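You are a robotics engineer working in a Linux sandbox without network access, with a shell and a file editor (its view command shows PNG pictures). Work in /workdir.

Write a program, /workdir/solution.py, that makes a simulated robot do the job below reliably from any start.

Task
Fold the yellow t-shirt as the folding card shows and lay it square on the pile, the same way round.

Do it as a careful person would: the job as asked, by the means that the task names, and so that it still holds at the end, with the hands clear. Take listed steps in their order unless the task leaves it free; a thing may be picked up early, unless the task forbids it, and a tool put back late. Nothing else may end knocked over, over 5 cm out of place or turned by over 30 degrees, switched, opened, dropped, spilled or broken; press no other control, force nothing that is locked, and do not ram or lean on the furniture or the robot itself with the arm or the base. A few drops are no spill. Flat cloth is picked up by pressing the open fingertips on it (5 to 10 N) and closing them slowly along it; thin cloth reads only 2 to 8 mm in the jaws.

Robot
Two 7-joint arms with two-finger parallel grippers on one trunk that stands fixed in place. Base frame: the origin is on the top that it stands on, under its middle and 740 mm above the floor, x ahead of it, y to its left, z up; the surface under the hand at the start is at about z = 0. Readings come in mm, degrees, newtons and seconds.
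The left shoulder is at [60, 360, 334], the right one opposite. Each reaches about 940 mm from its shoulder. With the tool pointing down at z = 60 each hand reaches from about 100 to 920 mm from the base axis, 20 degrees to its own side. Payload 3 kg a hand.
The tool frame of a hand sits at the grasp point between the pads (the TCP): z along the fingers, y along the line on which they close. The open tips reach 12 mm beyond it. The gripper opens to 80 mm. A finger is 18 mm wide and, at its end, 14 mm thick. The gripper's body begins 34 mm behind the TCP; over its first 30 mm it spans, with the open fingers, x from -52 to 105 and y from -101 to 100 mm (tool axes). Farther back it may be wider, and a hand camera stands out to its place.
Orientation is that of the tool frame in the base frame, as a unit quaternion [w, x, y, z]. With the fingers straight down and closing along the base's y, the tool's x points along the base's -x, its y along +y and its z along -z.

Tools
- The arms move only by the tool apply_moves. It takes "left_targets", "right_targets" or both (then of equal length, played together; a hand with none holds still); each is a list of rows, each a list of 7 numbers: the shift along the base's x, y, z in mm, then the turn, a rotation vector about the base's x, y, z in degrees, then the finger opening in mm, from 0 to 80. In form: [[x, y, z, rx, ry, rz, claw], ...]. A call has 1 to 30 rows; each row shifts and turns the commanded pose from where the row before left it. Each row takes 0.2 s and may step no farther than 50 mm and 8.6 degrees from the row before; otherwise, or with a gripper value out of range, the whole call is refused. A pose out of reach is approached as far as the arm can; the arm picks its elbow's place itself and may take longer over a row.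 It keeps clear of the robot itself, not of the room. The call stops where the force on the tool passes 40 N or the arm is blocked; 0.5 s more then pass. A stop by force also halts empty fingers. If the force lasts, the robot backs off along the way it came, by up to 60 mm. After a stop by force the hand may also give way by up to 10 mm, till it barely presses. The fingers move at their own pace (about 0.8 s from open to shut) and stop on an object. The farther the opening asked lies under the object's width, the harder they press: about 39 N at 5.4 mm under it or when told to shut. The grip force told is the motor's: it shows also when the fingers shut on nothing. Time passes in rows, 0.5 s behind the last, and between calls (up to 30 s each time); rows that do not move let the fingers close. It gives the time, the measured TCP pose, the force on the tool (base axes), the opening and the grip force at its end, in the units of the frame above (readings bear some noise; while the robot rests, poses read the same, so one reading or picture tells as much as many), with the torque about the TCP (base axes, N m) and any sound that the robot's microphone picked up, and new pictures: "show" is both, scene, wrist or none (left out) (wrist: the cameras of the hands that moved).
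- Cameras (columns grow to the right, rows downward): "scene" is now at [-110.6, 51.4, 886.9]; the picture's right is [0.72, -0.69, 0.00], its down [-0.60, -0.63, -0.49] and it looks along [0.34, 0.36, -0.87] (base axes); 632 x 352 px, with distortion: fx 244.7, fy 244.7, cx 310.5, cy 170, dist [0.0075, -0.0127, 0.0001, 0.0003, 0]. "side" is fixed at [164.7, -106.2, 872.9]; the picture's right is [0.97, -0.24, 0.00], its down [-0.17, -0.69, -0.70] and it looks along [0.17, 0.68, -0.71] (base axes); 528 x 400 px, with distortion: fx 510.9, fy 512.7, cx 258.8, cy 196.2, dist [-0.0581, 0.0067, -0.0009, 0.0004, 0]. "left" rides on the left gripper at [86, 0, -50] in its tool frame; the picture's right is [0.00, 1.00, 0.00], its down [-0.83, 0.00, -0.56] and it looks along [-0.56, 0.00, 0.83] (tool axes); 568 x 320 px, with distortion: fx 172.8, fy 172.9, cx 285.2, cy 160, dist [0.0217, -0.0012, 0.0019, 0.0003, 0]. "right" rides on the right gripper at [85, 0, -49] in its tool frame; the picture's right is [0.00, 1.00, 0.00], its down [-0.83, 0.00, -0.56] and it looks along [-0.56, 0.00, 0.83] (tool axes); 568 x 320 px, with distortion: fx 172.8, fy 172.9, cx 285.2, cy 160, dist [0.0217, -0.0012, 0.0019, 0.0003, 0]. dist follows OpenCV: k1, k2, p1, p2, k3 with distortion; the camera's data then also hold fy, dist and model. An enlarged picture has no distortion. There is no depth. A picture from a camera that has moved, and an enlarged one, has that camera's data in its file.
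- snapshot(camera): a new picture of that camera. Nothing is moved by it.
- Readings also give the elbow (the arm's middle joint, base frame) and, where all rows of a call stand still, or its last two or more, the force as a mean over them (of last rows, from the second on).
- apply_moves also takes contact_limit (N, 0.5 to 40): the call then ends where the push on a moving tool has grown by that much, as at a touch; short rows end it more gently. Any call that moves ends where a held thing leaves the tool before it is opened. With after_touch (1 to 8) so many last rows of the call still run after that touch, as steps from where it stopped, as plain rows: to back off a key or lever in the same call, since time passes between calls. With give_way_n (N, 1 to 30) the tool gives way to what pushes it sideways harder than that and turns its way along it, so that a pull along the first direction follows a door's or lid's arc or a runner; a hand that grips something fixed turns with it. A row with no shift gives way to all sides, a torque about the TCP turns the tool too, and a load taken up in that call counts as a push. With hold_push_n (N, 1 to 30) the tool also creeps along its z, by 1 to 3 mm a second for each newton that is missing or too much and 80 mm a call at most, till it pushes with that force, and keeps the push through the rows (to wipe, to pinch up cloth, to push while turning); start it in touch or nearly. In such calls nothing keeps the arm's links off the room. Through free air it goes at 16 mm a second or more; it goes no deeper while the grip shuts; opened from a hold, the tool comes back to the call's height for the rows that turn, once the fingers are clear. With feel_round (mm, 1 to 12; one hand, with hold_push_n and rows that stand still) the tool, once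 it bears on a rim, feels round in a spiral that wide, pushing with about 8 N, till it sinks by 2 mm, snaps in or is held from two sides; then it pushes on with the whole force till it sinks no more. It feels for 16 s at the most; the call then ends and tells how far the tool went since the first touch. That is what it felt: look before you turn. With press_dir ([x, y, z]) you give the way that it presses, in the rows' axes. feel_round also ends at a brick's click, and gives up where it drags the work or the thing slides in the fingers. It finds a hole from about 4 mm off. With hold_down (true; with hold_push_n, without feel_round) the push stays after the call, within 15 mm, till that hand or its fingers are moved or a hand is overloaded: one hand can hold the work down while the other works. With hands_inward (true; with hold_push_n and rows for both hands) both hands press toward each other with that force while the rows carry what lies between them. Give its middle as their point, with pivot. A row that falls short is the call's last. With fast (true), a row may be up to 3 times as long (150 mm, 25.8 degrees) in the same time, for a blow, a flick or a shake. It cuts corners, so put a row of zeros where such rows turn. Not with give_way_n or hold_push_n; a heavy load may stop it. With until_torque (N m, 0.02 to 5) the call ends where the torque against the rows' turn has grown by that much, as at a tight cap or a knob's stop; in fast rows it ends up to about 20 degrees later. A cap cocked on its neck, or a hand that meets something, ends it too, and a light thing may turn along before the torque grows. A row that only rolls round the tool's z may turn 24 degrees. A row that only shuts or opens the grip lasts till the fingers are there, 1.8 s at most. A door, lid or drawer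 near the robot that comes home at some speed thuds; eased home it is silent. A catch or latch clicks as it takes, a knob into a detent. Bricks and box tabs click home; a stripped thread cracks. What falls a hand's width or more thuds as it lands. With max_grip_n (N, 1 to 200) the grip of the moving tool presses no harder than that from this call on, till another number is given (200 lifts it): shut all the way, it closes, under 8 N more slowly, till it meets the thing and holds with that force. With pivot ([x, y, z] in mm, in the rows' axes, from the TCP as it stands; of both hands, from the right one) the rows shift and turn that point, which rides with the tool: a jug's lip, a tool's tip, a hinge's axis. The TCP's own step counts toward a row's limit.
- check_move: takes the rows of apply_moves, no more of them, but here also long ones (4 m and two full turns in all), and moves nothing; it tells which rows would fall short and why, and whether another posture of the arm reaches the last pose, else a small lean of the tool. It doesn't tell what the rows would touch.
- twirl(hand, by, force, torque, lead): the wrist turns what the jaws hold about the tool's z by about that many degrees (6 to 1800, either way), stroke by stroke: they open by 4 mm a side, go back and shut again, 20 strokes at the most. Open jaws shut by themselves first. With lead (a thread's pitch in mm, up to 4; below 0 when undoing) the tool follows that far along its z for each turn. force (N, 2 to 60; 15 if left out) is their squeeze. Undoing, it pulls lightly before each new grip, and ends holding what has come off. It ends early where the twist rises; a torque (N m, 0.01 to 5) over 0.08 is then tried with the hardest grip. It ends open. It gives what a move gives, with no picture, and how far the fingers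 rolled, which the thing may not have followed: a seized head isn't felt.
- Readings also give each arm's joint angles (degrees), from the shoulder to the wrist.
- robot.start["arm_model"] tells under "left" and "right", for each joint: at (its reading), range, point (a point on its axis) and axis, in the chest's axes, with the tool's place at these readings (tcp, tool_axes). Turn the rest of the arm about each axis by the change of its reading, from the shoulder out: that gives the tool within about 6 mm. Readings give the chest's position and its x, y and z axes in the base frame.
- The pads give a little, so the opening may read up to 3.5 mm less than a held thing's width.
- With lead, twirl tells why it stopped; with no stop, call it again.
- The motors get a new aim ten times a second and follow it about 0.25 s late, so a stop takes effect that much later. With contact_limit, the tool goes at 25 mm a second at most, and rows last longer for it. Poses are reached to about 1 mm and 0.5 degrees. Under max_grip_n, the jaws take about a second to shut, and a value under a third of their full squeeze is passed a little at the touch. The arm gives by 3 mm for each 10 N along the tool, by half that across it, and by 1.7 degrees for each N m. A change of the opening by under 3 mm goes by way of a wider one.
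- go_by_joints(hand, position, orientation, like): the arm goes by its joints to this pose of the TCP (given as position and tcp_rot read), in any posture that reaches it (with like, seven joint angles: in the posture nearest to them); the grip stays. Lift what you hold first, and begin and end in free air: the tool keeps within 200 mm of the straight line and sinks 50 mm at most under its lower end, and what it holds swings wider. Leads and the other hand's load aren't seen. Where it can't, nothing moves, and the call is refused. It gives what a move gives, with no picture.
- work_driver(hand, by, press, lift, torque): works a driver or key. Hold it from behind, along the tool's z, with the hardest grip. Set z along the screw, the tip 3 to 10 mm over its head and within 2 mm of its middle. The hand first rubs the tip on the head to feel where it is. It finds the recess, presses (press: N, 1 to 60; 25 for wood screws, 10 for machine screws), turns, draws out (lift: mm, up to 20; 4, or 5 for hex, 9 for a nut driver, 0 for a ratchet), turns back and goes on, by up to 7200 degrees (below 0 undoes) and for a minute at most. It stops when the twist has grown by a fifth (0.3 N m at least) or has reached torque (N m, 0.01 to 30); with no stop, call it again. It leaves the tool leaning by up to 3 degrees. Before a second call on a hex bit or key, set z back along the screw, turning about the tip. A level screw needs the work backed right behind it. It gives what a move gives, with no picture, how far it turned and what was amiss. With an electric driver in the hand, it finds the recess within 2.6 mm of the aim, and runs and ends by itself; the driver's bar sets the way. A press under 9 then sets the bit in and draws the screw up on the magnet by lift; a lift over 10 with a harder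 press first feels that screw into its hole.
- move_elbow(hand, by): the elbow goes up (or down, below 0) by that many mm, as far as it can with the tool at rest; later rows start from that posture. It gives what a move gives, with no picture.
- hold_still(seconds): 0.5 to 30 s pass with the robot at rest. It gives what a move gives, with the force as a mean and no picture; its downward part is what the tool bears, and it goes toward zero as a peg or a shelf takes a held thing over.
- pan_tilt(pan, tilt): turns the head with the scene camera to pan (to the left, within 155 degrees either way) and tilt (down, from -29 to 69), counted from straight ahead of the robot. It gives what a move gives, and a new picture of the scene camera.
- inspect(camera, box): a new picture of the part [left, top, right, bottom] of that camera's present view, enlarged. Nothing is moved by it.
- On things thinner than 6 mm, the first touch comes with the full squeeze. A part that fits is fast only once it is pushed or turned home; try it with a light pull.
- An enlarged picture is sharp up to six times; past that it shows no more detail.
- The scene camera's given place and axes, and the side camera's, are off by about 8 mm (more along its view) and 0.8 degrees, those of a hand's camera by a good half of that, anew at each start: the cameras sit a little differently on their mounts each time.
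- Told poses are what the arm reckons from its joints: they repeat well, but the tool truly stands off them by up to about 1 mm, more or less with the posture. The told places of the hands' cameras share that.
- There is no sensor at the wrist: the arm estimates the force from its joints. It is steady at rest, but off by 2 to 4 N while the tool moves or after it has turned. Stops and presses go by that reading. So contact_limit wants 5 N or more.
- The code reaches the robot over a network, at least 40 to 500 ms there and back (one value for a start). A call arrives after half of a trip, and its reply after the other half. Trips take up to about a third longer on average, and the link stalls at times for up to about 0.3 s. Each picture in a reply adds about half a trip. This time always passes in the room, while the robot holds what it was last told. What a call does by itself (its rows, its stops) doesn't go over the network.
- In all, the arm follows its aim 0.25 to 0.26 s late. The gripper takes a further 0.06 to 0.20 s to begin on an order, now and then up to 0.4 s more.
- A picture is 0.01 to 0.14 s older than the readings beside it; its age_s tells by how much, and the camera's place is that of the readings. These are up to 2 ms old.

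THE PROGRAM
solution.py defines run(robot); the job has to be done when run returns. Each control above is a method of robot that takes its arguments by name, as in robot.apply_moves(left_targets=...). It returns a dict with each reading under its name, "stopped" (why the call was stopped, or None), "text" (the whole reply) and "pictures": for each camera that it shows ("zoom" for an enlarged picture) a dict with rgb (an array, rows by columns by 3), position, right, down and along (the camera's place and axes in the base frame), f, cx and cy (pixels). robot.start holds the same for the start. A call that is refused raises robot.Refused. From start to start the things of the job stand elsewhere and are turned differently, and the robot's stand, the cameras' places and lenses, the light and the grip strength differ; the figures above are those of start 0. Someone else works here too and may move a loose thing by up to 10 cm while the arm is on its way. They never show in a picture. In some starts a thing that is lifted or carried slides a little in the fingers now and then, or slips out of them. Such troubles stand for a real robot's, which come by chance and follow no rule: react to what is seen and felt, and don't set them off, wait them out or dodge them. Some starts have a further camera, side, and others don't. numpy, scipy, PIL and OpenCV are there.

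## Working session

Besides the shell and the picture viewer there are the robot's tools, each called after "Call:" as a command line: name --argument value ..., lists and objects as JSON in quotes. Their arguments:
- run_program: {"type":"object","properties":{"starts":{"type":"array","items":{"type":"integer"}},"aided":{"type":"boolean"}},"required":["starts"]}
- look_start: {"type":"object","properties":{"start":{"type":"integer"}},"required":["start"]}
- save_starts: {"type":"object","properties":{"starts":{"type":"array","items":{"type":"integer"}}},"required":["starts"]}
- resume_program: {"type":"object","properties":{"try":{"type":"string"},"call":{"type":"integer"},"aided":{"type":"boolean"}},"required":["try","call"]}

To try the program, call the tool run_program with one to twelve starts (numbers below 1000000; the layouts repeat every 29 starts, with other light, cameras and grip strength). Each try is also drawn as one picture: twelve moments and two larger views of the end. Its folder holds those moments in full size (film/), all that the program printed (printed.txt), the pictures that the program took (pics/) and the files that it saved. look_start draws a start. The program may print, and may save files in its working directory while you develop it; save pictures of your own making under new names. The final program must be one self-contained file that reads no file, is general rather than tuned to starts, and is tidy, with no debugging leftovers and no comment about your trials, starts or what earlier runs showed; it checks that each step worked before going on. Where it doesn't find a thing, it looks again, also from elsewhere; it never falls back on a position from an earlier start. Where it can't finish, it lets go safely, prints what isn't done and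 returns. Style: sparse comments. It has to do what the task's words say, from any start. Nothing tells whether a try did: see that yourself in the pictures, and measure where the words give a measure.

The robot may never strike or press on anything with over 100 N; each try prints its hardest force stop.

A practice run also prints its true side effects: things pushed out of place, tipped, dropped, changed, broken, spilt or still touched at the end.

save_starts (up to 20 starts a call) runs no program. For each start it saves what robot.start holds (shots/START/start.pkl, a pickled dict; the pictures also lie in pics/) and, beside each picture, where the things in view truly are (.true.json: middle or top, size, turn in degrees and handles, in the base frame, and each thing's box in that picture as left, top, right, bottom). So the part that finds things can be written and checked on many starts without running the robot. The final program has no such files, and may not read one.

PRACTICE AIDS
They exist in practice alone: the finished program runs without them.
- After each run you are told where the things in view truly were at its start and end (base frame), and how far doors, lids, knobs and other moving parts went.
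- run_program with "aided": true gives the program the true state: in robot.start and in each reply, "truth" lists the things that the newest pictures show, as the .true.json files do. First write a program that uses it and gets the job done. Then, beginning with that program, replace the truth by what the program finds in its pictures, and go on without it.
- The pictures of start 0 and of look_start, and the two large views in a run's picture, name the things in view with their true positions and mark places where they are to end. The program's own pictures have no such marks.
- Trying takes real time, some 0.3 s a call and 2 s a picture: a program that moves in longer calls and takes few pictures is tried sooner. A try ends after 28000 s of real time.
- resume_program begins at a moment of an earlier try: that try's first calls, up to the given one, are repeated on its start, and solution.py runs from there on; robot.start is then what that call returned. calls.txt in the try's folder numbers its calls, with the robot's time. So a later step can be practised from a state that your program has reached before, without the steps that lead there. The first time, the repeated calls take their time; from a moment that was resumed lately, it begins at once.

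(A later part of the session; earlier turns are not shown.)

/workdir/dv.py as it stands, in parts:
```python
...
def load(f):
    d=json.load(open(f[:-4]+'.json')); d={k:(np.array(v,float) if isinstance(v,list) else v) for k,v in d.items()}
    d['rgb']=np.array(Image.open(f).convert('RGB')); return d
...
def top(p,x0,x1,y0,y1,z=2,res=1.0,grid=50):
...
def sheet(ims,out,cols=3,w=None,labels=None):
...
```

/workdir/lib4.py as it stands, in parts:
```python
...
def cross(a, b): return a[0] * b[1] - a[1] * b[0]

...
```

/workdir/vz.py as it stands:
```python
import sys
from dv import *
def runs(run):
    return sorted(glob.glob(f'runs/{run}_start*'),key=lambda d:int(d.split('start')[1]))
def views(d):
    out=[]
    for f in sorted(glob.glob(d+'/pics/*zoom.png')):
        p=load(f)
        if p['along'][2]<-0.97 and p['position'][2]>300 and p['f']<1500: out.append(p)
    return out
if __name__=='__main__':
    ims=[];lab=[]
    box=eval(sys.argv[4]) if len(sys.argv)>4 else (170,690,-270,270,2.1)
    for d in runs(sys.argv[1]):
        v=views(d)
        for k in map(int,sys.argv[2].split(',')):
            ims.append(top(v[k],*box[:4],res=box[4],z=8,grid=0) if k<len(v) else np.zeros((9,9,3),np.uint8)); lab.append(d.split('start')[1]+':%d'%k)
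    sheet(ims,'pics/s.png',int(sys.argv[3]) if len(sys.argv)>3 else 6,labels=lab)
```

View /workdir/runs/026_start9/film.png

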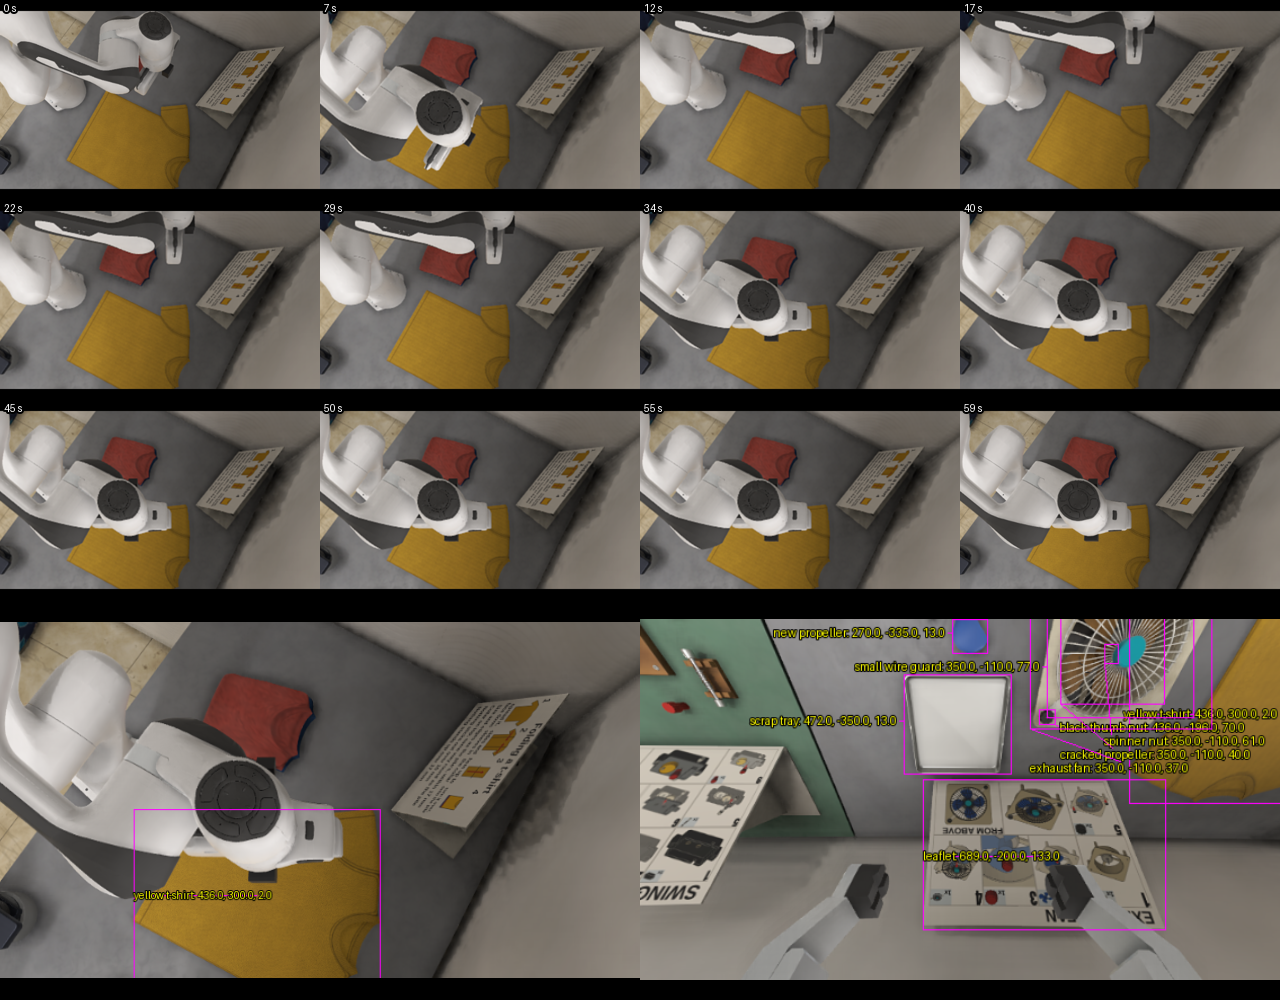

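```bash
mkdir -p /workdir/src && cd /workdir && cat > src/a_geom.py <<'EOF'
"""Fold the yellow t-shirt as on the card and lay it on the pile. Units: mm, degrees, newtons."""
import cv2
import numpy as np
from scipy.spatial.transform import Rotation

LEFT, RIGHT = HANDS = ('left', 'right')
SIDE = {LEFT: 1, RIGHT: -1}
SHOULDER = {h: np.array([60.0, 360.0 * SIDE[h], 334.0]) for h in HANDS}


class Trouble(Exception):
    """A step did not work."""


# ---------------------------------------------------------------- geometry

def heading(angle):
    return np.array([np.cos(np.radians(angle)), np.sin(np.radians(angle))])


def bearing(v):
    return np.degrees(np.arctan2(v[1], v[0]))


def unit(v):
    return v / np.linalg.norm(v)


def nearest(angle, near, period):
    return angle + period * np.round((near - angle) / period)


def turn(vector):
    return Rotation.from_rotvec(vector, degrees=True).as_matrix()


class Frame:
    """Axes on the table: u from the hem to the collar, v to its left (side 1) or right (side -1)."""

    def __init__(self, origin, angle, side=1):
        self.origin, self.angle, self.side = np.array(origin, float), angle, side
        self.u, self.v = heading(angle), side * heading(angle + 90)

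    def at(self, u, v):
        return self.origin + u * self.u + v * self.v

    def local(self, points):
        return (points - self.origin) @ self.u, (points - self.origin) @ self.v

    def moved(self, u, v, by=0.0):
        return Frame(self.at(u, v), self.angle + by, self.side)


def pose(xy, z, yaw, lean=(0, 0)):
    """Tool pose with the fingers down; they point towards `lean` by as many degrees as it is long."""
    return np.array([xy[0], xy[1], z], float), turn([lean[1], -lean[0], 0]) @ turn([0, 0, yaw]) @ np.diag([-1.0, 1, -1])


def eased(hand, xy, z, yaw, lean=(0, 0), about=None):
    """The same, leaning just enough to keep the wrist at a comfortable distance from the shoulder."""
    out = unit(xy - SHOULDER[hand][:2])
    way = out if about is None else heading(bearing(about) + 90)
    for extra in sorted(range(-44, 45, 2), key=abs):
        place, axes = pose(xy, z, yaw, np.add(lean, extra * way))
        reach = place - 207 * axes[:, 2] - SHOULDER[hand]
        offset = unit(np.cross(np.cross([0, 0, 1], reach), axes[:, 2]))
        if np.interp(z, [20, 100], [182, 205]) <= np.linalg.norm(reach + 88 * offset) <= 708:
            return place, axes
    return pose(xy, z, yaw, lean)


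def steps(start, legs, length, angle=8.0):
    """Cuts the legs ({hand: pose}) into rows that the hands play together."""
    rows, now = {h: [] for h in start}, dict(start)
    for leg in legs:
        moves = {h: np.r_[leg[h][0] - now[h][0],
                          Rotation.from_matrix(leg[h][1] @ now[h][1].T).as_rotvec(degrees=True)] for h in rows}
        n = max(int(np.ceil(max(np.linalg.norm(m[:3]) / length, np.linalg.norm(m[3:]) / angle, 1))) for m in moves.values())
        for h in rows:
            rows[h] += [moves[h] / n] * n
        now = leg
    return rows


# ---------------------------------------------------------------- arm model

LINKS = np.array([[0, 0, 0], [0, 0, 0], [0, 0, 316], [82.5, 0, 0], [-82.5, 0, 384], [0, 0, 0], [-88, 0, 107]])
LOWEST, HIGHEST = np.array([[-164, -99, -164, 6, -164, -33, -209], [164, 99, 164, 174, 164, 179, 119]])


def chain(hand, joints):
    """Tool place, tool axes, joint places and joint axes."""
    place, axes, points, hinges = SHOULDER[hand], np.eye(3), [], []
    for i, angle in enumerate(np.radians(joints)):
        place = place + axes @ LINKS[i]
        sign = 1 if i % 2 else -SIDE[hand]
        c, s = np.cos(angle), sign * np.sin(angle)
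        points.append(place)
        hinges.append(axes[:, 1] if i % 2 else sign * axes[:, 2])
        axes = axes @ ([[c, 0, s], [0, 1, 0], [-s, 0, c]] if i % 2 else [[c, -s, 0], [s, c, 0], [0, 0, 1]])
    return place + 100 * axes[:, 2], axes, np.array(points), np.array(hinges)


def follow(hand, joints, goal, rounds=2, free=np.ones(7)):
    """The least change of the joints that reaches the goal, which is how the arm itself moves."""
    for _ in range(rounds):
        place, axes, points, hinges = chain(hand, joints)
        error = np.r_[(goal[0] - place) / 300, Rotation.from_matrix(goal[1] @ axes.T).as_rotvec()]
        jacobian = np.vstack([np.cross(hinges, place - points).T / 300, hinges.T]) * free
        change = jacobian.T @ np.linalg.solve(jacobian @ jacobian.T + 1e-3 * np.eye(6), error)
        joints = joints + np.degrees(change) / max(1, 2 * np.abs(change).max())
    return joints


def posture(hand, goal, swing=0.0):
    """Joints for a pose, with the third joint at `swing`."""
    azimuth = bearing(goal[0] - SHOULDER[hand])
    roll = nearest((bearing(-goal[1][:, 0]) - azimuth) * SIDE[hand], -45, 360)
    guess = np.array([-azimuth * SIDE[hand] - swing, 0, swing, 120, 0, 60, roll])
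    return follow(hand, guess, goal, 14, np.array([1, 1, 0, 1, 1, 1, 1]))
EOF
cat > off.py <<'EOF'
import sys, json, glob
exec(open('src/a_geom.py').read())
np.set_printoptions(precision=0, suppress=True, linewidth=200)
def spheres(h, q):
    p, R, P, A = chain(h, q); L = []
    seg = lambda a, b, r, n: [L.append([*(a + (b - a) * t), r]) for t in np.linspace(0, 1, n)]
    seg(P[0], P[2] - unit(P[2] - P[0]) * 80, 68, 4); seg(P[3], P[3], 72, 1)
    k = P[4] - A[4] * np.sign(A[4] @ (P[4] - P[3])) * 270
    seg(k, P[4], 62, 5); z = R[:, 2]
    seg(P[6] - 120 * z, P[6] - 30 * z, 52, 3)
    seg(p - 64 * z - 72 * R[:, 1], p - 64 * z + 72 * R[:, 1], 30, 5); seg(p - 62 * z + 78 * R[:, 0], p - 62 * z + 30 * R[:, 0], 27, 2)
    return np.array(L)
BASES = {h: np.array([[*SHOULDER[h][:2], z, r] for z, r in ((0, 85), (50, 80), (100, 76), (150, 72), (200, 70), (250, 80), (300, 90))]) for h in HANDS}
POLE = np.array([[-45, 0, z, r] for z, r in ((0, 160), (100, 130), (200, 90), (300, 85), (400, 70), (500, 70), (600, 70), (700, 70), (800, 70), (900, 70))])
def dist(A, B): return (np.linalg.norm(A[:, None, :3] - B[None, :, :3], axis=2) - A[:, None, 3] - B[None, :, 3]).min()
def tent(Sp, c, yaw, L, W, Hh):
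    f = Frame(c, yaw); u, v = f.local(Sp[:, :2]); n = unit(np.array([Hh, W / 2]))
    a = np.abs(u) - L / 2; b = np.maximum((np.abs(v) - W / 2) * n[0] + Sp[:, 2] * n[1], Sp[:, 2] - Hh)
    return (np.where((a > 0) & (b > 0), np.hypot(a, b), np.maximum(a, b)) - Sp[:, 3]).min()
def cuboid(Sp, c, yaw, L, W, Hh):
    u, v = Frame(c, yaw).local(Sp[:, :2]); d = np.stack([np.abs(u) - L / 2, np.abs(v) - W / 2, Sp[:, 2] - Hh], 1)
    return (np.linalg.norm(np.maximum(d, 0), axis=1) + np.minimum(d.max(1), 0) - Sp[:, 3]).min()
def layout(s):
    th = {}
    for f in glob.glob(f'shots/{s}/pics/*.true.json'):
        for t in json.load(open(f))['things']: th[t['name']] = t
    k = np.array(th['yellow t-shirt']['own_corners'])[:, :2]; fan = np.array(th['exhaust fan']['centre'][:2]); o = fan + [-350, 410]
    W = dict(o=o, shirt=Frame((k[0] + k[1]) / 2, bearing(k[0] - k[1]) - 90))
    c = th.get('folding card'); W['card'] = (c['centre'][:2], c['yaw']) if c else (o + [650, 420], -90)
    p = th.get('folded red t-shirt'); W['pile'] = Frame(p['centre'][:2], p['yaw'] + 90) if p else Frame({0: (240, 785), 7: (240, 770)}.get(s, o + ((280, 330) if o[1] < -50 else (330, 380))), 0)
    return W
def room(W, Sp):
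    o = W['o']
    return dict(fan=cuboid(Sp, o + [350, -410], 0, 210, 210, 85), leaf=tent(Sp, o + [689, -500], 90, 420, 193, 265), card=tent(Sp, *W['card'], 320, 163, 213),
                pile=cuboid(Sp, W['pile'].origin, W['pile'].angle, 229, 189, 42), front=o[0] + 790 - (Sp[:, 0] + Sp[:, 3]).max(), wall=o[1] + 595 - (Sp[:, 1] + Sp[:, 3]).max())
def trace(h, legs, swing, q=None):
    now = legs[0][h]
    if q is None: q = posture(h, now, swing)
    Q = [q]; err = 0
    for r in steps(legs[0], legs[1:], 45, 15)[h]:
        now = now[0] + r[:3], turn(r[3:]) @ now[1]; q = follow(h, q, now); Q.append(q)
        err = max(err, np.linalg.norm(chain(h, q)[0] - now[0]))
    return np.array(Q), err
def single(W, h, Q, err):
    M = {}; o = LEFT if h == RIGHT else RIGHT
    for i, q in enumerate(Q):
        Sp = spheres(h, q); m = room(W, Sp)
        m.update(pole=dist(Sp[2:], POLE), own=dist(Sp[9:], BASES[h]), base=dist(Sp, BASES[o]), joint=5 * min((q - LOWEST).min(), (HIGHEST - q).min()))
        for k, v in m.items():
            if v < M.get(h[0] + k, (1e9,))[0]: M[h[0] + k] = (v, i)
    if err > 6: M[h[0] + 'reach'] = (-err, 0)
    return M
def judge(W, legs, swings=(0,), other=None):
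    T = {h: [] for h in legs[0]}
    for h in T:
        for s in swings:
            Q, err = trace(h, legs, s); M = single(W, h, Q, err)
            T[h].append((s, [spheres(h, q) for q in Q], M))
    best = None
    if len(T) == 1:
        h, = T; return max(((min(v[0] for v in M.values()), s, M) for s, _, M in T[h]), key=lambda t: min(t[0], 40) - abs(t[1]) * .05)
    for sl, Sl, Ml in T[LEFT]:
        for sr, Sr, Mr in T[RIGHT]:
            d = [dist(a, b) for a, b in zip(Sl, Sr)]; M = {**Ml, **Mr, 'arms': (min(d), int(np.argmin(d)))}
            sc = sum(min(v[0] - 40, 0) ** 2 for v in M.values()) + abs(sl) + abs(sr)
            if best is None or sc < best[0]: best = sc, min(v[0] for v in M.values()), (sl, sr), M
    return best[1:]
def show(r, lim=35):
    return f"{r[0]:.0f} {r[1]} " + ' '.join(f'{k}={v[0]:.0f}@{v[1]}' for k, v in sorted(r[2].items(), key=lambda t: t[1][0]) if v[0] < lim)
def maxlean(legs): return {h[0]: int(max(np.degrees(np.arccos(-l[h][1][2, 2])) for l in legs)) for h in legs[0]}
if __name__ == '__main__':
    ql = posture(LEFT, pose([400, 620], 400, 30))
    for z, az, ds in ((20, -60, (192, 204, 159, 160, 195)), (20, -35, (186, 205, 186, 159, 163)), (70, -60, (192, 204, 189, 189, 195)), (70, -35, (186, 205, 186, 179, 179)), (170, -60, (196, 208, 198, 198, 216)), (170, -35, (201, 203, 203, 191, 191))):
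        print(z, az, np.array([dist(spheres(RIGHT, posture(RIGHT, pose(SHOULDER[LEFT][:2] + heading(az) * d, z, y))), np.vstack([BASES[LEFT], spheres(LEFT, ql)])) for y, d in zip((0, 45, 90, 135, 180), ds)]))
    for z, l, ds in ((20, 0, (173, 211, 169, 206, 160, 154)), (20, 30, (138, 162, 142, 168, 138)), (72, 30, (149, 150, 150, 165, 147)), (140, 0, (267,) * 3)):
        print(z, l, np.array([dist(spheres(LEFT, posture(LEFT, pose([60 + d, 360], z, y, [-l, 0])))[9:], BASES[LEFT]) for y, d in zip((45, 0, -45, -90, -135, -180), ds)]))
    print([dist(spheres(LEFT, posture(LEFT, pose([x, 0], z, -60))), POLE) for x, z in ((209, 30), (150, 200), (101, 400))])
    print([dist(np.array([[*e, 72]]), POLE) for e in ((-86, 100, 467), (-145, -111, 388))])
EOF
python off.py
```

```text
20 -60 [29. 30. 27. 28. 32.]
20 -35 [27. 29. 28. 27. 29.]
70 -60 [33. 34. 47. 47. 36.]
70 -35 [31. 33. 32. 37. 37.]
170 -60 [29. 31. 56. 56. 49.]
170 -35 [38. 24. 41. 49. 49.]
20 0 [-54. -17. -58. -22. -66. -72.]
20 30 [23. 23. 27. 32. 23.]
72 30 [24. 15. 25. 33. 22.]
140 0 [33. 33. 33.]
[np.float64(26.472295759019545), np.float64(27.080986278013143), np.float64(-2.078184704142828)]
[np.float64(-28.995575307866815), np.float64(7.883287927640538)]
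```

```bash
cd /workdir && ls src && python - <<'EOF'
s=open('off.py').read()
s=s.replace("POLE = np.array([[-45, 0, z, r] for z, r in ((0, 160), (100, 130), (200, 90), (300, 85), (400, 70), (500, 70), (600, 70), (700, 70), (800, 70), (900, 70))])",
"POLE = np.array([[-45, 0, 0, 160], [-45, 0, 100, 130], [-45, 0, 200, 90]] + [[-100, 0, z, 45] for z in range(250, 900, 50)])")
s=s.replace("m.update(pole=dist(Sp[2:], POLE), own=dist(Sp[9:], BASES[h]), base=dist(Sp, BASES[o]), joint=5 * min((q - LOWEST).min(), (HIGHEST - q).min()))",
"m.update(pole=dist(Sp[2:], POLE) - 18, own=min(dist(Sp[13:], BASES[h]) - 15, dist(Sp[9:13], BASES[h]) + 20), base=dist(Sp, BASES[o]) - 22, joint=5 * min((q - LOWEST).min(), (HIGHEST - q).min()))")
s=s.replace("'arms': (min(d), int","'arms': (min(d) - 22, int")
s=s[:s.index("if __name__")]
open('off.py','w').write(s)
EOF
cat > src/b_plan.py <<'EOF'


# ---------------------------------------------------------------- plans

class Pinch:
    """A place to pinch: `edge` lies on the rim of the cloth and `out` points away from the cloth there."""

    def __init__(self, hand, edge, out, yaw, depth=34, spare=4, height=17, lean=0):
        self.hand, self.edge, self.out, self.depth, self.height = hand, edge, out, depth, height
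        self.gap, self.lean, self.yaw = depth + spare, -lean * out, nearest(bearing(out) - 90, yaw, 180)

    @property
    def spot(self):
        return self.edge - self.depth * self.out

    def above(self, z):
        return eased(self.hand, self.spot + self.out * self.gap / 2, z, self.yaw, self.lean)

    def down(self, inward=0.0):
        xy = self.spot + self.out * self.gap / 2 * (1 - inward)
        return eased(self.hand, xy, self.height, self.yaw, self.lean, about=self.out)


def approach(pinches):
    legs = [{p.hand: p.above(z) for p in pinches} for z in (200, 65)]
    return legs + [{p.hand: p.down(inward) for p in pinches} for inward in (0, 1)]


def flip_legs(shirt, lane, hem, sleeve):
    """Lifts one side of the shirt, lays the shirt down on its other face along `lane` and tucks that side back in."""
    (u0, u1), (v0, v1) = shirt.local(np.array([hem.spot, sleeve.spot]))
    span, rise = np.hypot(u1 - u0, v1 - v0) - 1, v1 - v0
    short = 214 - v1

    def leg(frame, places, lean=0):
        return {p.hand: eased(p.hand, frame.at(u, v), z, p.yaw + frame.angle - shirt.angle, lean * frame.v)
                for p, (u, v, z) in zip((hem, sleeve), places)}

    def hanging(share, v, z, lean, tilt):
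        frame = Frame(shirt.at(200, 0) * (1 - share) + lane.at(200, 0) * share,
                      shirt.angle + share * (lane.angle - shirt.angle), shirt.side).moved(-200, 0)
        drop = rise * (1 - tilt)
        return leg(frame, [(u1 - np.sqrt(span ** 2 - drop ** 2), v, z - drop), (u1, v, z)], lean)

    def tucking(va, za, vb, zb):
        length = min(u1 - u0, np.sqrt(span ** 2 - (va - vb) ** 2 - (za - zb) ** 2))
        return leg(lane.moved(u1, -105, 5 * lane.side), [(u0 - u1, va, za), (u0 - u1 + length, vb, zb)])

    return [hanging(.1, 160, 115, 0, .35), hanging(.45, 135, 260, 10, .7), hanging(.85, 195, 375, 25, .7),
            hanging(1, 270, 425, 30, .55), hanging(1, 220, 410, 30, .4), hanging(1, 80, 335 - short, 23, .4),
            hanging(1, -105, 175 - short, 11, .4), tucking(0, 57, 0, 165 - short),
            tucking(35, 50, 60 - short / 2, 105 - short / 2), tucking(81, 26, 131 - short, 32)]


def fold_legs(pinches, goals, heights, leans):
    """Carries each pinch in a low arch to its goal, with the fingers trailing."""
    legs = []
    for s in (.1, .25, .4, .5, .6, .75, .88, 1):
        legs.append({})
        for p, goal, height, lean in zip(pinches, goals, heights, leans):
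            way = goal - p.spot
            z = 18 + (height - 18) * s + .7 * np.linalg.norm(way) * min(s, 1 - s)
            legs[-1][p.hand] = eased(p.hand, p.spot + s * way, z, p.yaw, -unit(way) * lean * np.clip((s - .15) / .6, 0, 1))
    return legs


def halving_legs(strip, pinches, top=215, end=125):
    """Lifts the collar end, which draws the hem after it, and lays it back over the hem."""
    start = np.mean([strip.local(p.spot)[0] for p in pinches])
    arch = [(start, 60, 0), (start, top, 0), (start - 50, top, 8), (290, 150, 20), (200, 97, 30), (end, 62, 30)]
    return [{p.hand: eased(p.hand, p.spot + (u - start) * strip.u, z, p.yaw, lean * strip.u) for p in pinches}
            for u, z, lean in arch]
EOF
cat > o1.py <<'EOF'
exec(open('off.py').read()); exec(open('src/b_plan.py').read())
def flip(W, m, c, ang, nyaw=0, fyaw=0, uh=18):
    sh = Frame(W['shirt'].origin, W['shirt'].angle, m); near, far = (LEFT, RIGHT)[::m]
    hem = Pinch(near, sh.at(uh, 166), sh.v, nyaw); sl = Pinch(far, sh.at(372, 207), unit(sh.u + sh.v), fyaw)
    lane = Frame(c, ang, m).moved(-225, 0)
    return approach([hem, sl]) + flip_legs(sh, lane, hem, sl), lane
def second(W, lane, nyaw=0, fyaw=0):
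    m = lane.side; near, far = (LEFT, RIGHT)[::m]
    f = lane.moved(0, -135, 6 * m); a = lane.angle
    P = [Pinch(near, f.at(18, 268), f.v, a + nyaw, 32), Pinch(far, f.at(331, 339), f.v, a + fyaw, 36)]
    return approach(P) + fold_legs(P, [f.at(18, 2 * 183 - 236), f.at(331, 382 - 303)], (45, 55), (30, 40)), f.moved(0, 95)
def halve(W, f):
    f = Frame(f.origin, f.angle)
    P = [Pinch(h, f.at(437, 76 * SIDE[h]), f.u, f.angle - 90 * SIDE[h], 36, 8) for h in HANDS]
    return approach(P) + halving_legs(f, P)
SW = (-40, -20, 0, 20, 40)
def rep(s, m, c, ang, ny=0, fy=0, ny2=None, uh=18):
    W = layout(s); c = W['o'] + c; print('L', s, W['o'], m, c, ang, ny, fy)
    legs, lane = flip(W, m, c, ang, ny, fy, uh); print('   flip', maxlean(legs), show(judge(W, legs, SW)))
    legs, f = second(W, lane, ny if ny2 is None else ny2, fy); print('   2nd ', maxlean(legs), show(judge(W, legs, SW)))
    legs = halve(W, f); print('   half', maxlean(legs), show(judge(W, legs, SW)), f.origin, f.angle)
if __name__ == '__main__':
    rep(12, 1, [442, -30], 0); rep(2, 1, [442, -30], 0); rep(2, -1, [442, 0], 0)
    rep(3, 1, [450, 0], 0); rep(25, -1, [450, -10], 0); rep(14, -1, [465, -50], 0); rep(14, -1, [465, -40], 10); rep(14, -1, [465, -40], 10, 180)
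    rep(21, -1, [465, -50], 0); rep(21, -1, [465, -40], 15); rep(21, -1, [465, -40], 15, 180); rep(0, -1, [400, -30], 90, 0, 0, 0, 40); rep(7, -1, [420, -30], 90, 0, 0, 0, 40)
EOF
time python o1.py
```

```text
a_geom.py
L 12 [0. 0.] 1 [442. -30.] 0 0 0
   flip {'l': 29, 'r': 29} -17 (0, 0) ljoint=-17@2 rcard=5@5 lwall=17@18 lpole=21@6
   2nd  {'l': 30, 'r': 40} -0 (20, 0) lpole=-0@6 ljoint=9@2
   half {'l': 29, 'r': 29} 26 (0, 0) arms=26@0 [207. -71.] 6.0
L 2 [0. 0.] 1 [442. -30.] 0 0 0
   flip {'l': 29, 'r': 29} -17 (0, 0) ljoint=-17@2 rcard=2@5 lwall=17@18 lpole=21@6
   2nd  {'l': 30, 'r': 40} -0 (20, 0) lpole=-0@6 ljoint=9@2
   half {'l': 29, 'r': 29} 26 (0, 0) arms=26@0 [207. -71.] 6.0
L 2 [0. 0.] -1 [442.   0.] 0 0 0<string>:70: RuntimeWarning: invalid value encountered in arccos
Traceback (most recent call last):
  File "/workdir/o1.py", line 23, in <module>
    rep(12, 1, [442, -30], 0); rep(2, 1, [442, -30], 0); rep(2, -1, [442, 0], 0)
                                                         ~~~^^^^^^^^^^^^^^^^^^^^
  File "/workdir/o1.py", line 19, in rep
    legs, lane = flip(W, m, c, ang, ny, fy, uh); print('   flip', maxlean(legs), show(judge(W, legs, SW)))
                                                                  ~~~~~~~^^^^^^
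  File "<string>", line 70, in maxlean
ValueError: cannot convert float NaN to integer

real	0m2.636s
user	0m2.546s
sys	0m0.108s
```

```bash
cd /workdir && sed -i 's/np.arccos(-l\[h\]\[1\]\[2, 2\])/np.arccos(min(1, -l[h][1][2, 2]))/' off.py && python - <<'EOF'
exec(open('o1.py').read().split("if __name__")[0])
W=layout(12); legs,lane=flip(W,1,W['o']+[442,-30],0)
Q,err=trace(LEFT,legs,0)
for q in Q[:22]: print(q, chain(LEFT,q)[0], chain(LEFT,q)[2][3], np.linalg.norm(chain(LEFT,q)[2][4]-SHOULDER[LEFT]).round())
EOF
```

```text
[ 56. -37.   0. 174.   0.  47.  60.] [212. 136. 200.] [-11. 464. 635.] 213.0
[ 56. -28.  -0. 177.   0.  35.  60.] [212. 136. 155.] [ 18. 422. 652.] 198.0
[ 56. -15.   0. 177.  -0.  21.  60.] [212. 136. 110.] [ 57. 364. 661.] 193.0
[ 56.  -1.  -0. 176.   0.   7.  60.] [212. 136.  65.] [104. 296. 651.] 199.0
[ 56.   7.  -0. 175.  -0.  -2.  60.] [212. 136.  41.] [129. 259. 637.] 205.0
[ 56.  16.  -0. 174.  -0.  -9.  60.] [212. 136.  17.] [152. 224. 616.] 213.0
[ 58.  16.   0. 171.   1.  -7.  61.] [213. 117.  17.] [148. 220. 615.] 228.0
[ 56.   8.   0. 173.   0.   0.  60.] [213. 126.  39.] [130. 253. 635.] 217.0
[ 55.   1.   1. 175.   0.   9.  59.] [213. 135.  60.] [108. 289. 649.] 208.0
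[ 55.  -7.   0. 176.   0.  17.  58.] [212. 143.  82.] [ 85. 324. 658.] 202.0
[ 55. -18.   1. 175.  -2.  29.  61.] [214. 136. 123.] [ 49. 372. 660.] 209.0
[ 55. -26.   2. 172.  -2.  41.  62.] [216. 128. 163.] [ 22. 409. 655.] 223.0
[ 55. -31.   3. 168.  -2.  51.  62.] [218. 121. 204.] [  3. 434. 647.] 245.0
[ 56. -35.   4. 164.  -3.  60.  63.] [220. 113. 245.] [ -8. 449. 641.] 271.0
[ 55. -38.   4. 160.  -5.  71.  62.] [223. 131. 283.] [-20. 463. 634.] 294.0
[ 54. -40.   5. 155.  -8.  82.  60.] [226. 149. 321.] [-28. 470. 629.] 320.0
[ 53. -41.   5. 150. -10.  92.  58.] [228. 167. 360.] [-33. 472. 626.] 347.0
[ 52. -46.   3. 150. -13.  98.  55.] [231. 204. 381.] [-48. 491. 613.] 346.0
[ 51. -50.   2. 150. -17. 104.  51.] [233. 240. 402.] [-62. 506. 599.] 347.0
[ 52. -46.   3. 149. -15. 101.  54.] [233. 215. 391.] [-50. 491. 612.] 351.0
[ 52. -42.   5. 148. -13.  98.  56.] [233. 190. 379.] [-37. 473. 625.] 358.0
[ 53. -36.   6. 148. -11.  92.  59.] [233. 155. 353.] [-19. 450. 638.] 359.0
```

```bash
cd /workdir && sed -i 's/np.interp(z, \[20, 100\], \[182, 205\]) <=/232 <=/' src/a_geom.py && sed -i 's/joint=5 \* min((q - LOWEST).min(), (HIGHEST - q).min())/joint=12 * min((q - LOWEST).min(), (HIGHEST - q).min())/' off.py && time python o1.py
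```

```text
L 12 [0. 0.] 1 [442. -30.] 0 0 0
   flip {'l': 29, 'r': 29} -6 (20, 0) lwall=-6@18 rcard=5@5 lpole=28@6 ljoint=29@2
   2nd  {'l': 30, 'r': 40} -0 (20, 0) lpole=-0@6 ljoint=30@1
   half {'l': 29, 'r': 29} 26 (0, 0) arms=26@0 [207. -71.] 6.0
L 2 [0. 0.] 1 [442. -30.] 0 0 0
   flip {'l': 29, 'r': 29} -6 (20, 0) lwall=-6@18 rcard=2@5 lpole=28@6 ljoint=29@2
   2nd  {'l': 30, 'r': 40} -0 (20, 0) lpole=-0@6 ljoint=30@1
   half {'l': 29, 'r': 29} 26 (0, 0) arms=26@0 [207. -71.] 6.0
L 2 [0. 0.] -1 [442.   0.] 0 0 0
   flip {'r': 29, 'l': 29} 18 (0, -40) rpole=18@37 lleaf=27@4
   2nd  {'r': 30, 'l': 40} 12 (0, 40) rpole=12@7 lfan=21@5
   half {'l': 29, 'r': 29} 26 (0, 0) arms=26@17 lcard=31@6 [207.  41.] -6.0
L 3 [   0. -100.] 1 [ 450. -100.] 0 0 0
   flip {'l': 29, 'r': 29} -15 (20, 0) rcard=-15@5 lwall=-10@18 lpole=-8@6 lpile=17@5
   2nd  {'l': 30, 'r': 40} -5 (40, 0) lpole=-5@5 lwall=26@0 lpile=28@5
   half {'l': 29, 'r': 49} 26 (0, 0) arms=26@0 [ 215. -141.] 6.0
L 25 [  0. 100.] -1 [450.  90.] 0 0 0
   flip {'r': 29, 'l': 29} 16 (0, 0) rpole=16@6 lleaf=27@4
   2nd  {'r': 30, 'l': 40} -4 (0, 0) rpole=-4@5 lfan=28@5
   half {'l': 29, 'r': 29} 13 (0, 0) arms=13@20 [215. 131.] -6.0
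L 14 [  0. 200.] -1 [465. 150.] 0 0 0
   flip {'r': 29, 'l': 29} 13 (0, 0) rpole=13@5 rbase=16@34 lleaf=27@4
   2nd  {'r': 30, 'l': 40} 12 (0, 0) rpole=12@5 lfan=15@5
   half {'l': 51, 'r': 29} -53 (40, 0) ljoint=-53@20 arms=26@13 lfront=30@0 [230. 191.] -6.0
L 14 [  0. 200.] -1 [465. 160.] 10 0 0
   flip {'r': 29, 'l': 30} 13 (0, 0) rpole=13@5 rbase=26@34 lleaf=27@4
   2nd  {'r': 29, 'l': 40} 5 (0, 0) rfan=5@5 lleaf=12@5 rpole=31@6
   half {'l': 52, 'r': 30} -15 (20, 0) lreach=-15@0 ljoint=4@20 lcard=6@5 arms=20@18 rfront=34@0 [227. 159.] 4.0
L 14 [  0. 200.] -1 [465. 160.] 10 180 0
   flip {'r': 29, 'l': 30} 27 (0, 0) lleaf=27@4 rbase=35@32
   2nd  {'r': 29, 'l': 40} 5 (0, 0) rfan=5@5 lleaf=12@5
   half {'l': 52, 'r': 30} -15 (20, 0) lreach=-15@0 ljoint=4@20 lcard=6@5 arms=20@18 rfront=34@0 [227. 159.] 4.0
L 21 [  0. 300.] -1 [465. 250.] 0 0 0
   flip {'r': 29, 'l': 29} -6 (40, 0) rbase=-6@36 arms=17@24 lleaf=27@5
   2nd  {'r': 30, 'l': 40} 4 (0, 0) rbase=4@14 lfan=15@5
   half {'l': 53, 'r': 29} -668 (-40, 0) ljoint=-668@20 arms=-68@17 lreach=-21@0 lown=23@21 lfront=30@0 [230. 291.] -6.0
L 21 [  0. 300.] -1 [465. 260.] 15 0 0
   flip {'r': 30, 'l': 29} -21 (0, 0) rbase=-21@34 arms=24@32 lleaf=27@4
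   2nd  {'r': 29, 'l': 39} -12 (0, 0) rfan=-12@5 lleaf=-11@5 rbase=26@14
   half {'l': 55, 'r': 29} -72 (20, 0) ljoint=-72@23 rreach=-43@0 lreach=-35@0 lown=4@23 arms=23@19 rjoint=28@5 [228. 238.] 9.0
L 21 [  0. 300.] -1 [465. 260.] 15 180 0
   flip {'r': 29, 'l': 29} 5 (0, 0) rbase=5@32 arms=24@32 lleaf=27@4
   2nd  {'r': 29, 'l': 39} -12 (0, 0) rfan=-12@5 lleaf=-11@5 rbase=26@14
   half {'l': 55, 'r': 29} -72 (20, 0) ljoint=-72@23 rreach=-43@0 lreach=-35@0 lown=4@23 arms=23@19 rjoint=28@5 [228. 238.] 9.0
L 0 [  0. 450.] -1 [400. 420.] 90 0 0
   flip {'r': 36, 'l': 29} -20 (0, 0) rfan=-20@40 rbase=5@6 lleaf=27@4
   2nd  {'r': 29, 'l': 39} -13 (-40, 0) rfan=-13@14 rleaf=5@5
   half {'l': 33, 'r': 30} -526 (-20, 0) rjoint=-526@20 rreach=-258@0 arms=-49@18 lpile=9@5 rpole=27@20 rfan=33@20 [359. 185.] 84.0
L 7 [-50. 450.] -1 [370. 420.] 90 0 0
   flip {'r': 31, 'l': 29} -20 (0, 0) rfan=-20@40 rbase=-10@6 lleaf=-0@5 arms=32@0
   2nd  {'r': 29, 'l': 48} -13 (-20, 0) rfan=-13@14 rleaf=-9@5
   half {'l': 36, 'r': 45} -247 (-20, 20) rreach=-247@0 arms=-72@19 lpile=9@5 rjoint=11@7 rfan=33@21 [329. 185.] 84.0
real	0m13.980s
user	0m14.102s
sys	0m0.044s
```

```bash
cd /workdir && cat > o2.py <<'EOF'
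exec(open('o1.py').read().split("if __name__")[0])
from scipy.optimize import minimize
def flip(W, m, c, ang, nyaw=0, fyaw=0, uh=18):
    sh = Frame(W['shirt'].origin, W['shirt'].angle, m); near, far = (LEFT, RIGHT)[::m]
    hem = Pinch(near, sh.at(uh, 166), sh.v, nyaw); sl = Pinch(far, sh.at(378, 197), unit(sh.u + .8 * sh.v), fyaw)
    lane = Frame(c, ang, m).moved(-225, 0)
    return approach([hem, sl]) + flip_legs(sh, lane, hem, sl), lane
def ev(Ls, m, x, ny, ny2, uh, sw, out=False):
    c = 0
    for s in Ls:
        W = layout_[s]; legs, lane = flip(W, m, W['o'] + x[:2], x[2], ny, 0, uh)
        for L, s_ in ((legs, sw), (second(W, lane, ny2)[0], sw)):
            r = judge(W, L, s_); c += sum(min(v[0] - 30, 0) ** 2 for v in r[2].values())
            if out: print('    ', s, maxlean(L), show(r, 28))
        f = lane.moved(0, -135, 6 * m)
        cl = np.array([[*f.at(u, v), 0, 0] for u, v in ((0, 0), (0, 270), (450, 0), (450, 160), (331, 339), (250, 300))])
        for k, v in room(W, cl).items():
            c += min(v - 25, 0) ** 2
            if out and v < 25: print('      cloth', k, round(v))
    return c
layout_ = {s: layout(s) for s in range(29)}
jobs = [([3], 1, (460, -20, 0), 0, 0, 18, (0, 30)), ([26], 1, (460, -20, 0), 180, 180, 18, (0, 30)), ([2], -1, (460, 10, 0), 0, 0, 18, (0,)), ([2], -1, (460, 10, 0), 180, 180, 18, (0,)),
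        ([25], -1, (460, -10, 0), 180, 180, 18, (0,)), ([14], -1, (470, -30, 5), 180, 180, 18, (0,)), ([21], -1, (480, -30, 10), 180, 180, 18, (0,)), ([0], -1, (410, -10, 90), 0, 0, 40, (0,)), ([7], -1, (430, -10, 90), 0, 0, 40, (0,)), ([0], -1, (480, -10, 50), 180, 180, 25, (0,))]
for Ls, m, x0, ny, ny2, uh, sw in jobs[int(sys.argv[1])::2]:
    x0 = np.array(x0, float)
    r = minimize(lambda x: ev(Ls, m, x, ny, ny2, uh, sw), x0, method='Nelder-Mead', options=dict(maxfev=50, initial_simplex=np.vstack([x0, x0 + np.diag([20, 20, 8])])))
    print(Ls, m, ny, r.x, round(r.fun)); ev(Ls, m, r.x, ny, ny2, uh, sw, True)
EOF
(python o2.py 0 > /tmp/a & python o2.py 1 > /tmp/b; wait); cat /tmp/a /tmp/b
```

```text
[3] 1 0 [491. -36.   4.] 2916
     3 {'l': 29, 'r': 30} -8 (30, 30) lpole=-8@6 rcard=-2@4 lwall=11@0 lpile=17@5
     3 {'l': 30, 'r': 40} 31 (0, 30) 
[2] -1 0 [466.   7.   2.] 0
     2 {'r': 29, 'l': 29} 31 (0, 0) 
     2 {'r': 29, 'l': 39} 33 (0, 0) 
[25] -1 180 [460. -10.   0.] 0
     25 {'r': 29, 'l': 29} 38 (0, 0) 
     25 {'r': 30, 'l': 40} 38 (0, 0) 
[21] -1 180 [482. -47.   3.] 470
     21 {'r': 30, 'l': 29} 12 (0, 0) arms=12@23 rbase=22@33
     21 {'r': 29, 'l': 40} 23 (0, 0) rfan=23@5 lleaf=25@5
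[7] -1 0 [414.  11.  89.] 4155
     7 {'r': 37, 'l': 29} -10 (0, 0) rbase=-10@6 lleaf=15@5 rfan=17@5
     7 {'r': 30, 'l': 40} -2 (0, 0) rfan=-2@14 ljoint=27@13
      cloth pile -9
[26] 1 180 [460. -20.   8.] 1267
     26 {'l': 30, 'r': 29} 2 (30, 30) rcard=2@4 lwall=11@0 lpile=18@5
     26 {'l': 29, 'r': 40} 35 (30, 0) 
[2] -1 180 [460.  30.   0.] 0
     2 {'r': 29, 'l': 29} 31 (0, 0) 
     2 {'r': 30, 'l': 40} 37 (0, 0) 
[14] -1 180 [468. -16.   3.] 0
     14 {'r': 29, 'l': 29} 32 (0, 0) 
     14 {'r': 30, 'l': 40} 42 (0, 0) 
[0] -1 0 [419.  19.  89.] 1930
     0 {'r': 51, 'l': 30} 5 (0, 0) rbase=5@6
     0 {'r': 29, 'l': 39} 5 (0, 0) rfan=5@14
      cloth pile -2
[0] -1 180 [413.  14.  86.] 923
     0 {'r': 38, 'l': 29} 25 (0, 0) rbase=25@37
     0 {'r': 29, 'l': 39} 19 (0, 0) rjoint=19@0
      cloth pile -3
```

```bash
cd /workdir && python - <<'EOF'
from vz import *
ims=[];lab=[]
for s in (12,41,70,99,128,157,186,215,244):
    v=views(f'runs/023_start{s}')
    for k,c,z in ((-3,(350,120),20),(-2,(342,416),65)):
        ims.append(top(v[k],c[0]-180,c[0]+180,c[1]-180,c[1]+180,res=1.15,z=z,grid=0)); lab.append(f'{s}:{k}')
sheet(ims,'pics/s.png',6,labels=lab)
EOF
sed -n '/^def run/,$p' runs/023_start12/solution.py | tail -32 | cut -c1-250
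```

```text
        b.grip('left', [80] * 8, hold_push_n=f); b.log('  pressed', 'left')
        b.play({'left': [[0, 0, 0, 0, 0, 7.5, 80]] * 24}, hold_push_n=f)
    else:
        e = (u0 + u1) / 2 * U + v0 * V
        jump(b, 'left', P3(e, 200), ang - 180)
        A = firm(b, {'left': dict(e=e, n=-V, yaw=ang - 180, depth=55, gap=65, lean=8, z=34)})['left']
        R, z = sp; c0 = A + V * (R - 20)
        b.path('left', [(P3(c0 + dirv(ang - 90 + a) * R, z), down(ang - 180 + min(180, a))) for a in range(0, 181, 15)], step=15)
        p = b.pose('left')[0]
        b.path('left', [(P3(p[:2] + V * 50, z), None), (P3(p[:2] + V * 70, 32), None)], step=15)
        b.r.inspect(camera='left', box=[100, 0, 468, 320])
        b.play({'left': [[*(V * 10), 0, 0, 0, 0, g] for g in (25, 50, 70)]}); b.gap['left'] = 70
    b.go('left', b.pose('left')[0] + [0, 0, 80])
    t, P = see(b, 'spun', 560, 40, 20); note('top', t['top_z'])
    ang, U, V, (u0, u1, v0, v1) = rect(P, 0)
    e = (u0 + u1) / 2 * U + v1 * V
    b.go('left', P3(e, 120), down(ang))
    A = firm(b, {'left': dict(e=e, n=V, yaw=ang, depth=55, gap=65, lean=[8, 0, 4][i % 3], z=34)})['left']
    L = [150, 120, 135][i // 4]; end = pc + D * 72
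    b.path('left', [(P3(A + V * 10, 80), None), (P3(pc - D * 150, L), down(-12)), (P3(pc - D * 60, L), down(-12))], step=20)
    b.path('left', [(P3(end - D * 35, L * .5 + 45), None), (P3(end, 80), None)], step=15)
    b.r.inspect(camera='left', box=[100, 0, 468, 320])
    b.grip('left', [80, 80])
    b.go('left', b.pose('left')[0] + [0, 0, 70])
    t, P = see(b, 'placed', 440, 400, 60); note('top', t['top_z'])
    ang, U, V, (u0, u1, v0, v1) = rect(P, -12); m = (u0 + u1) / 2 * U + (v0 + v1) / 2 * V
    push = [3, 6, 10][i % 3]
    b.path('left', [(P3(m, 160), down(-12)), (P3(m, 85), None)])
    b.grip('left', [80] * 12, hold_push_n=push); b.log('  pressed', 'left')
    b.play({'left': [[4, 0, 0, 0, 0, 2, 80]] * 5 + [[0] * 6 + [80]]}, hold_push_n=push)
    b.go('left', b.pose('left')[0] + [0, 0, 70])
    t, P = see(b, 'nudged', 440, 400, 60); rect(P, -12); note('top', t['top_z'])
```

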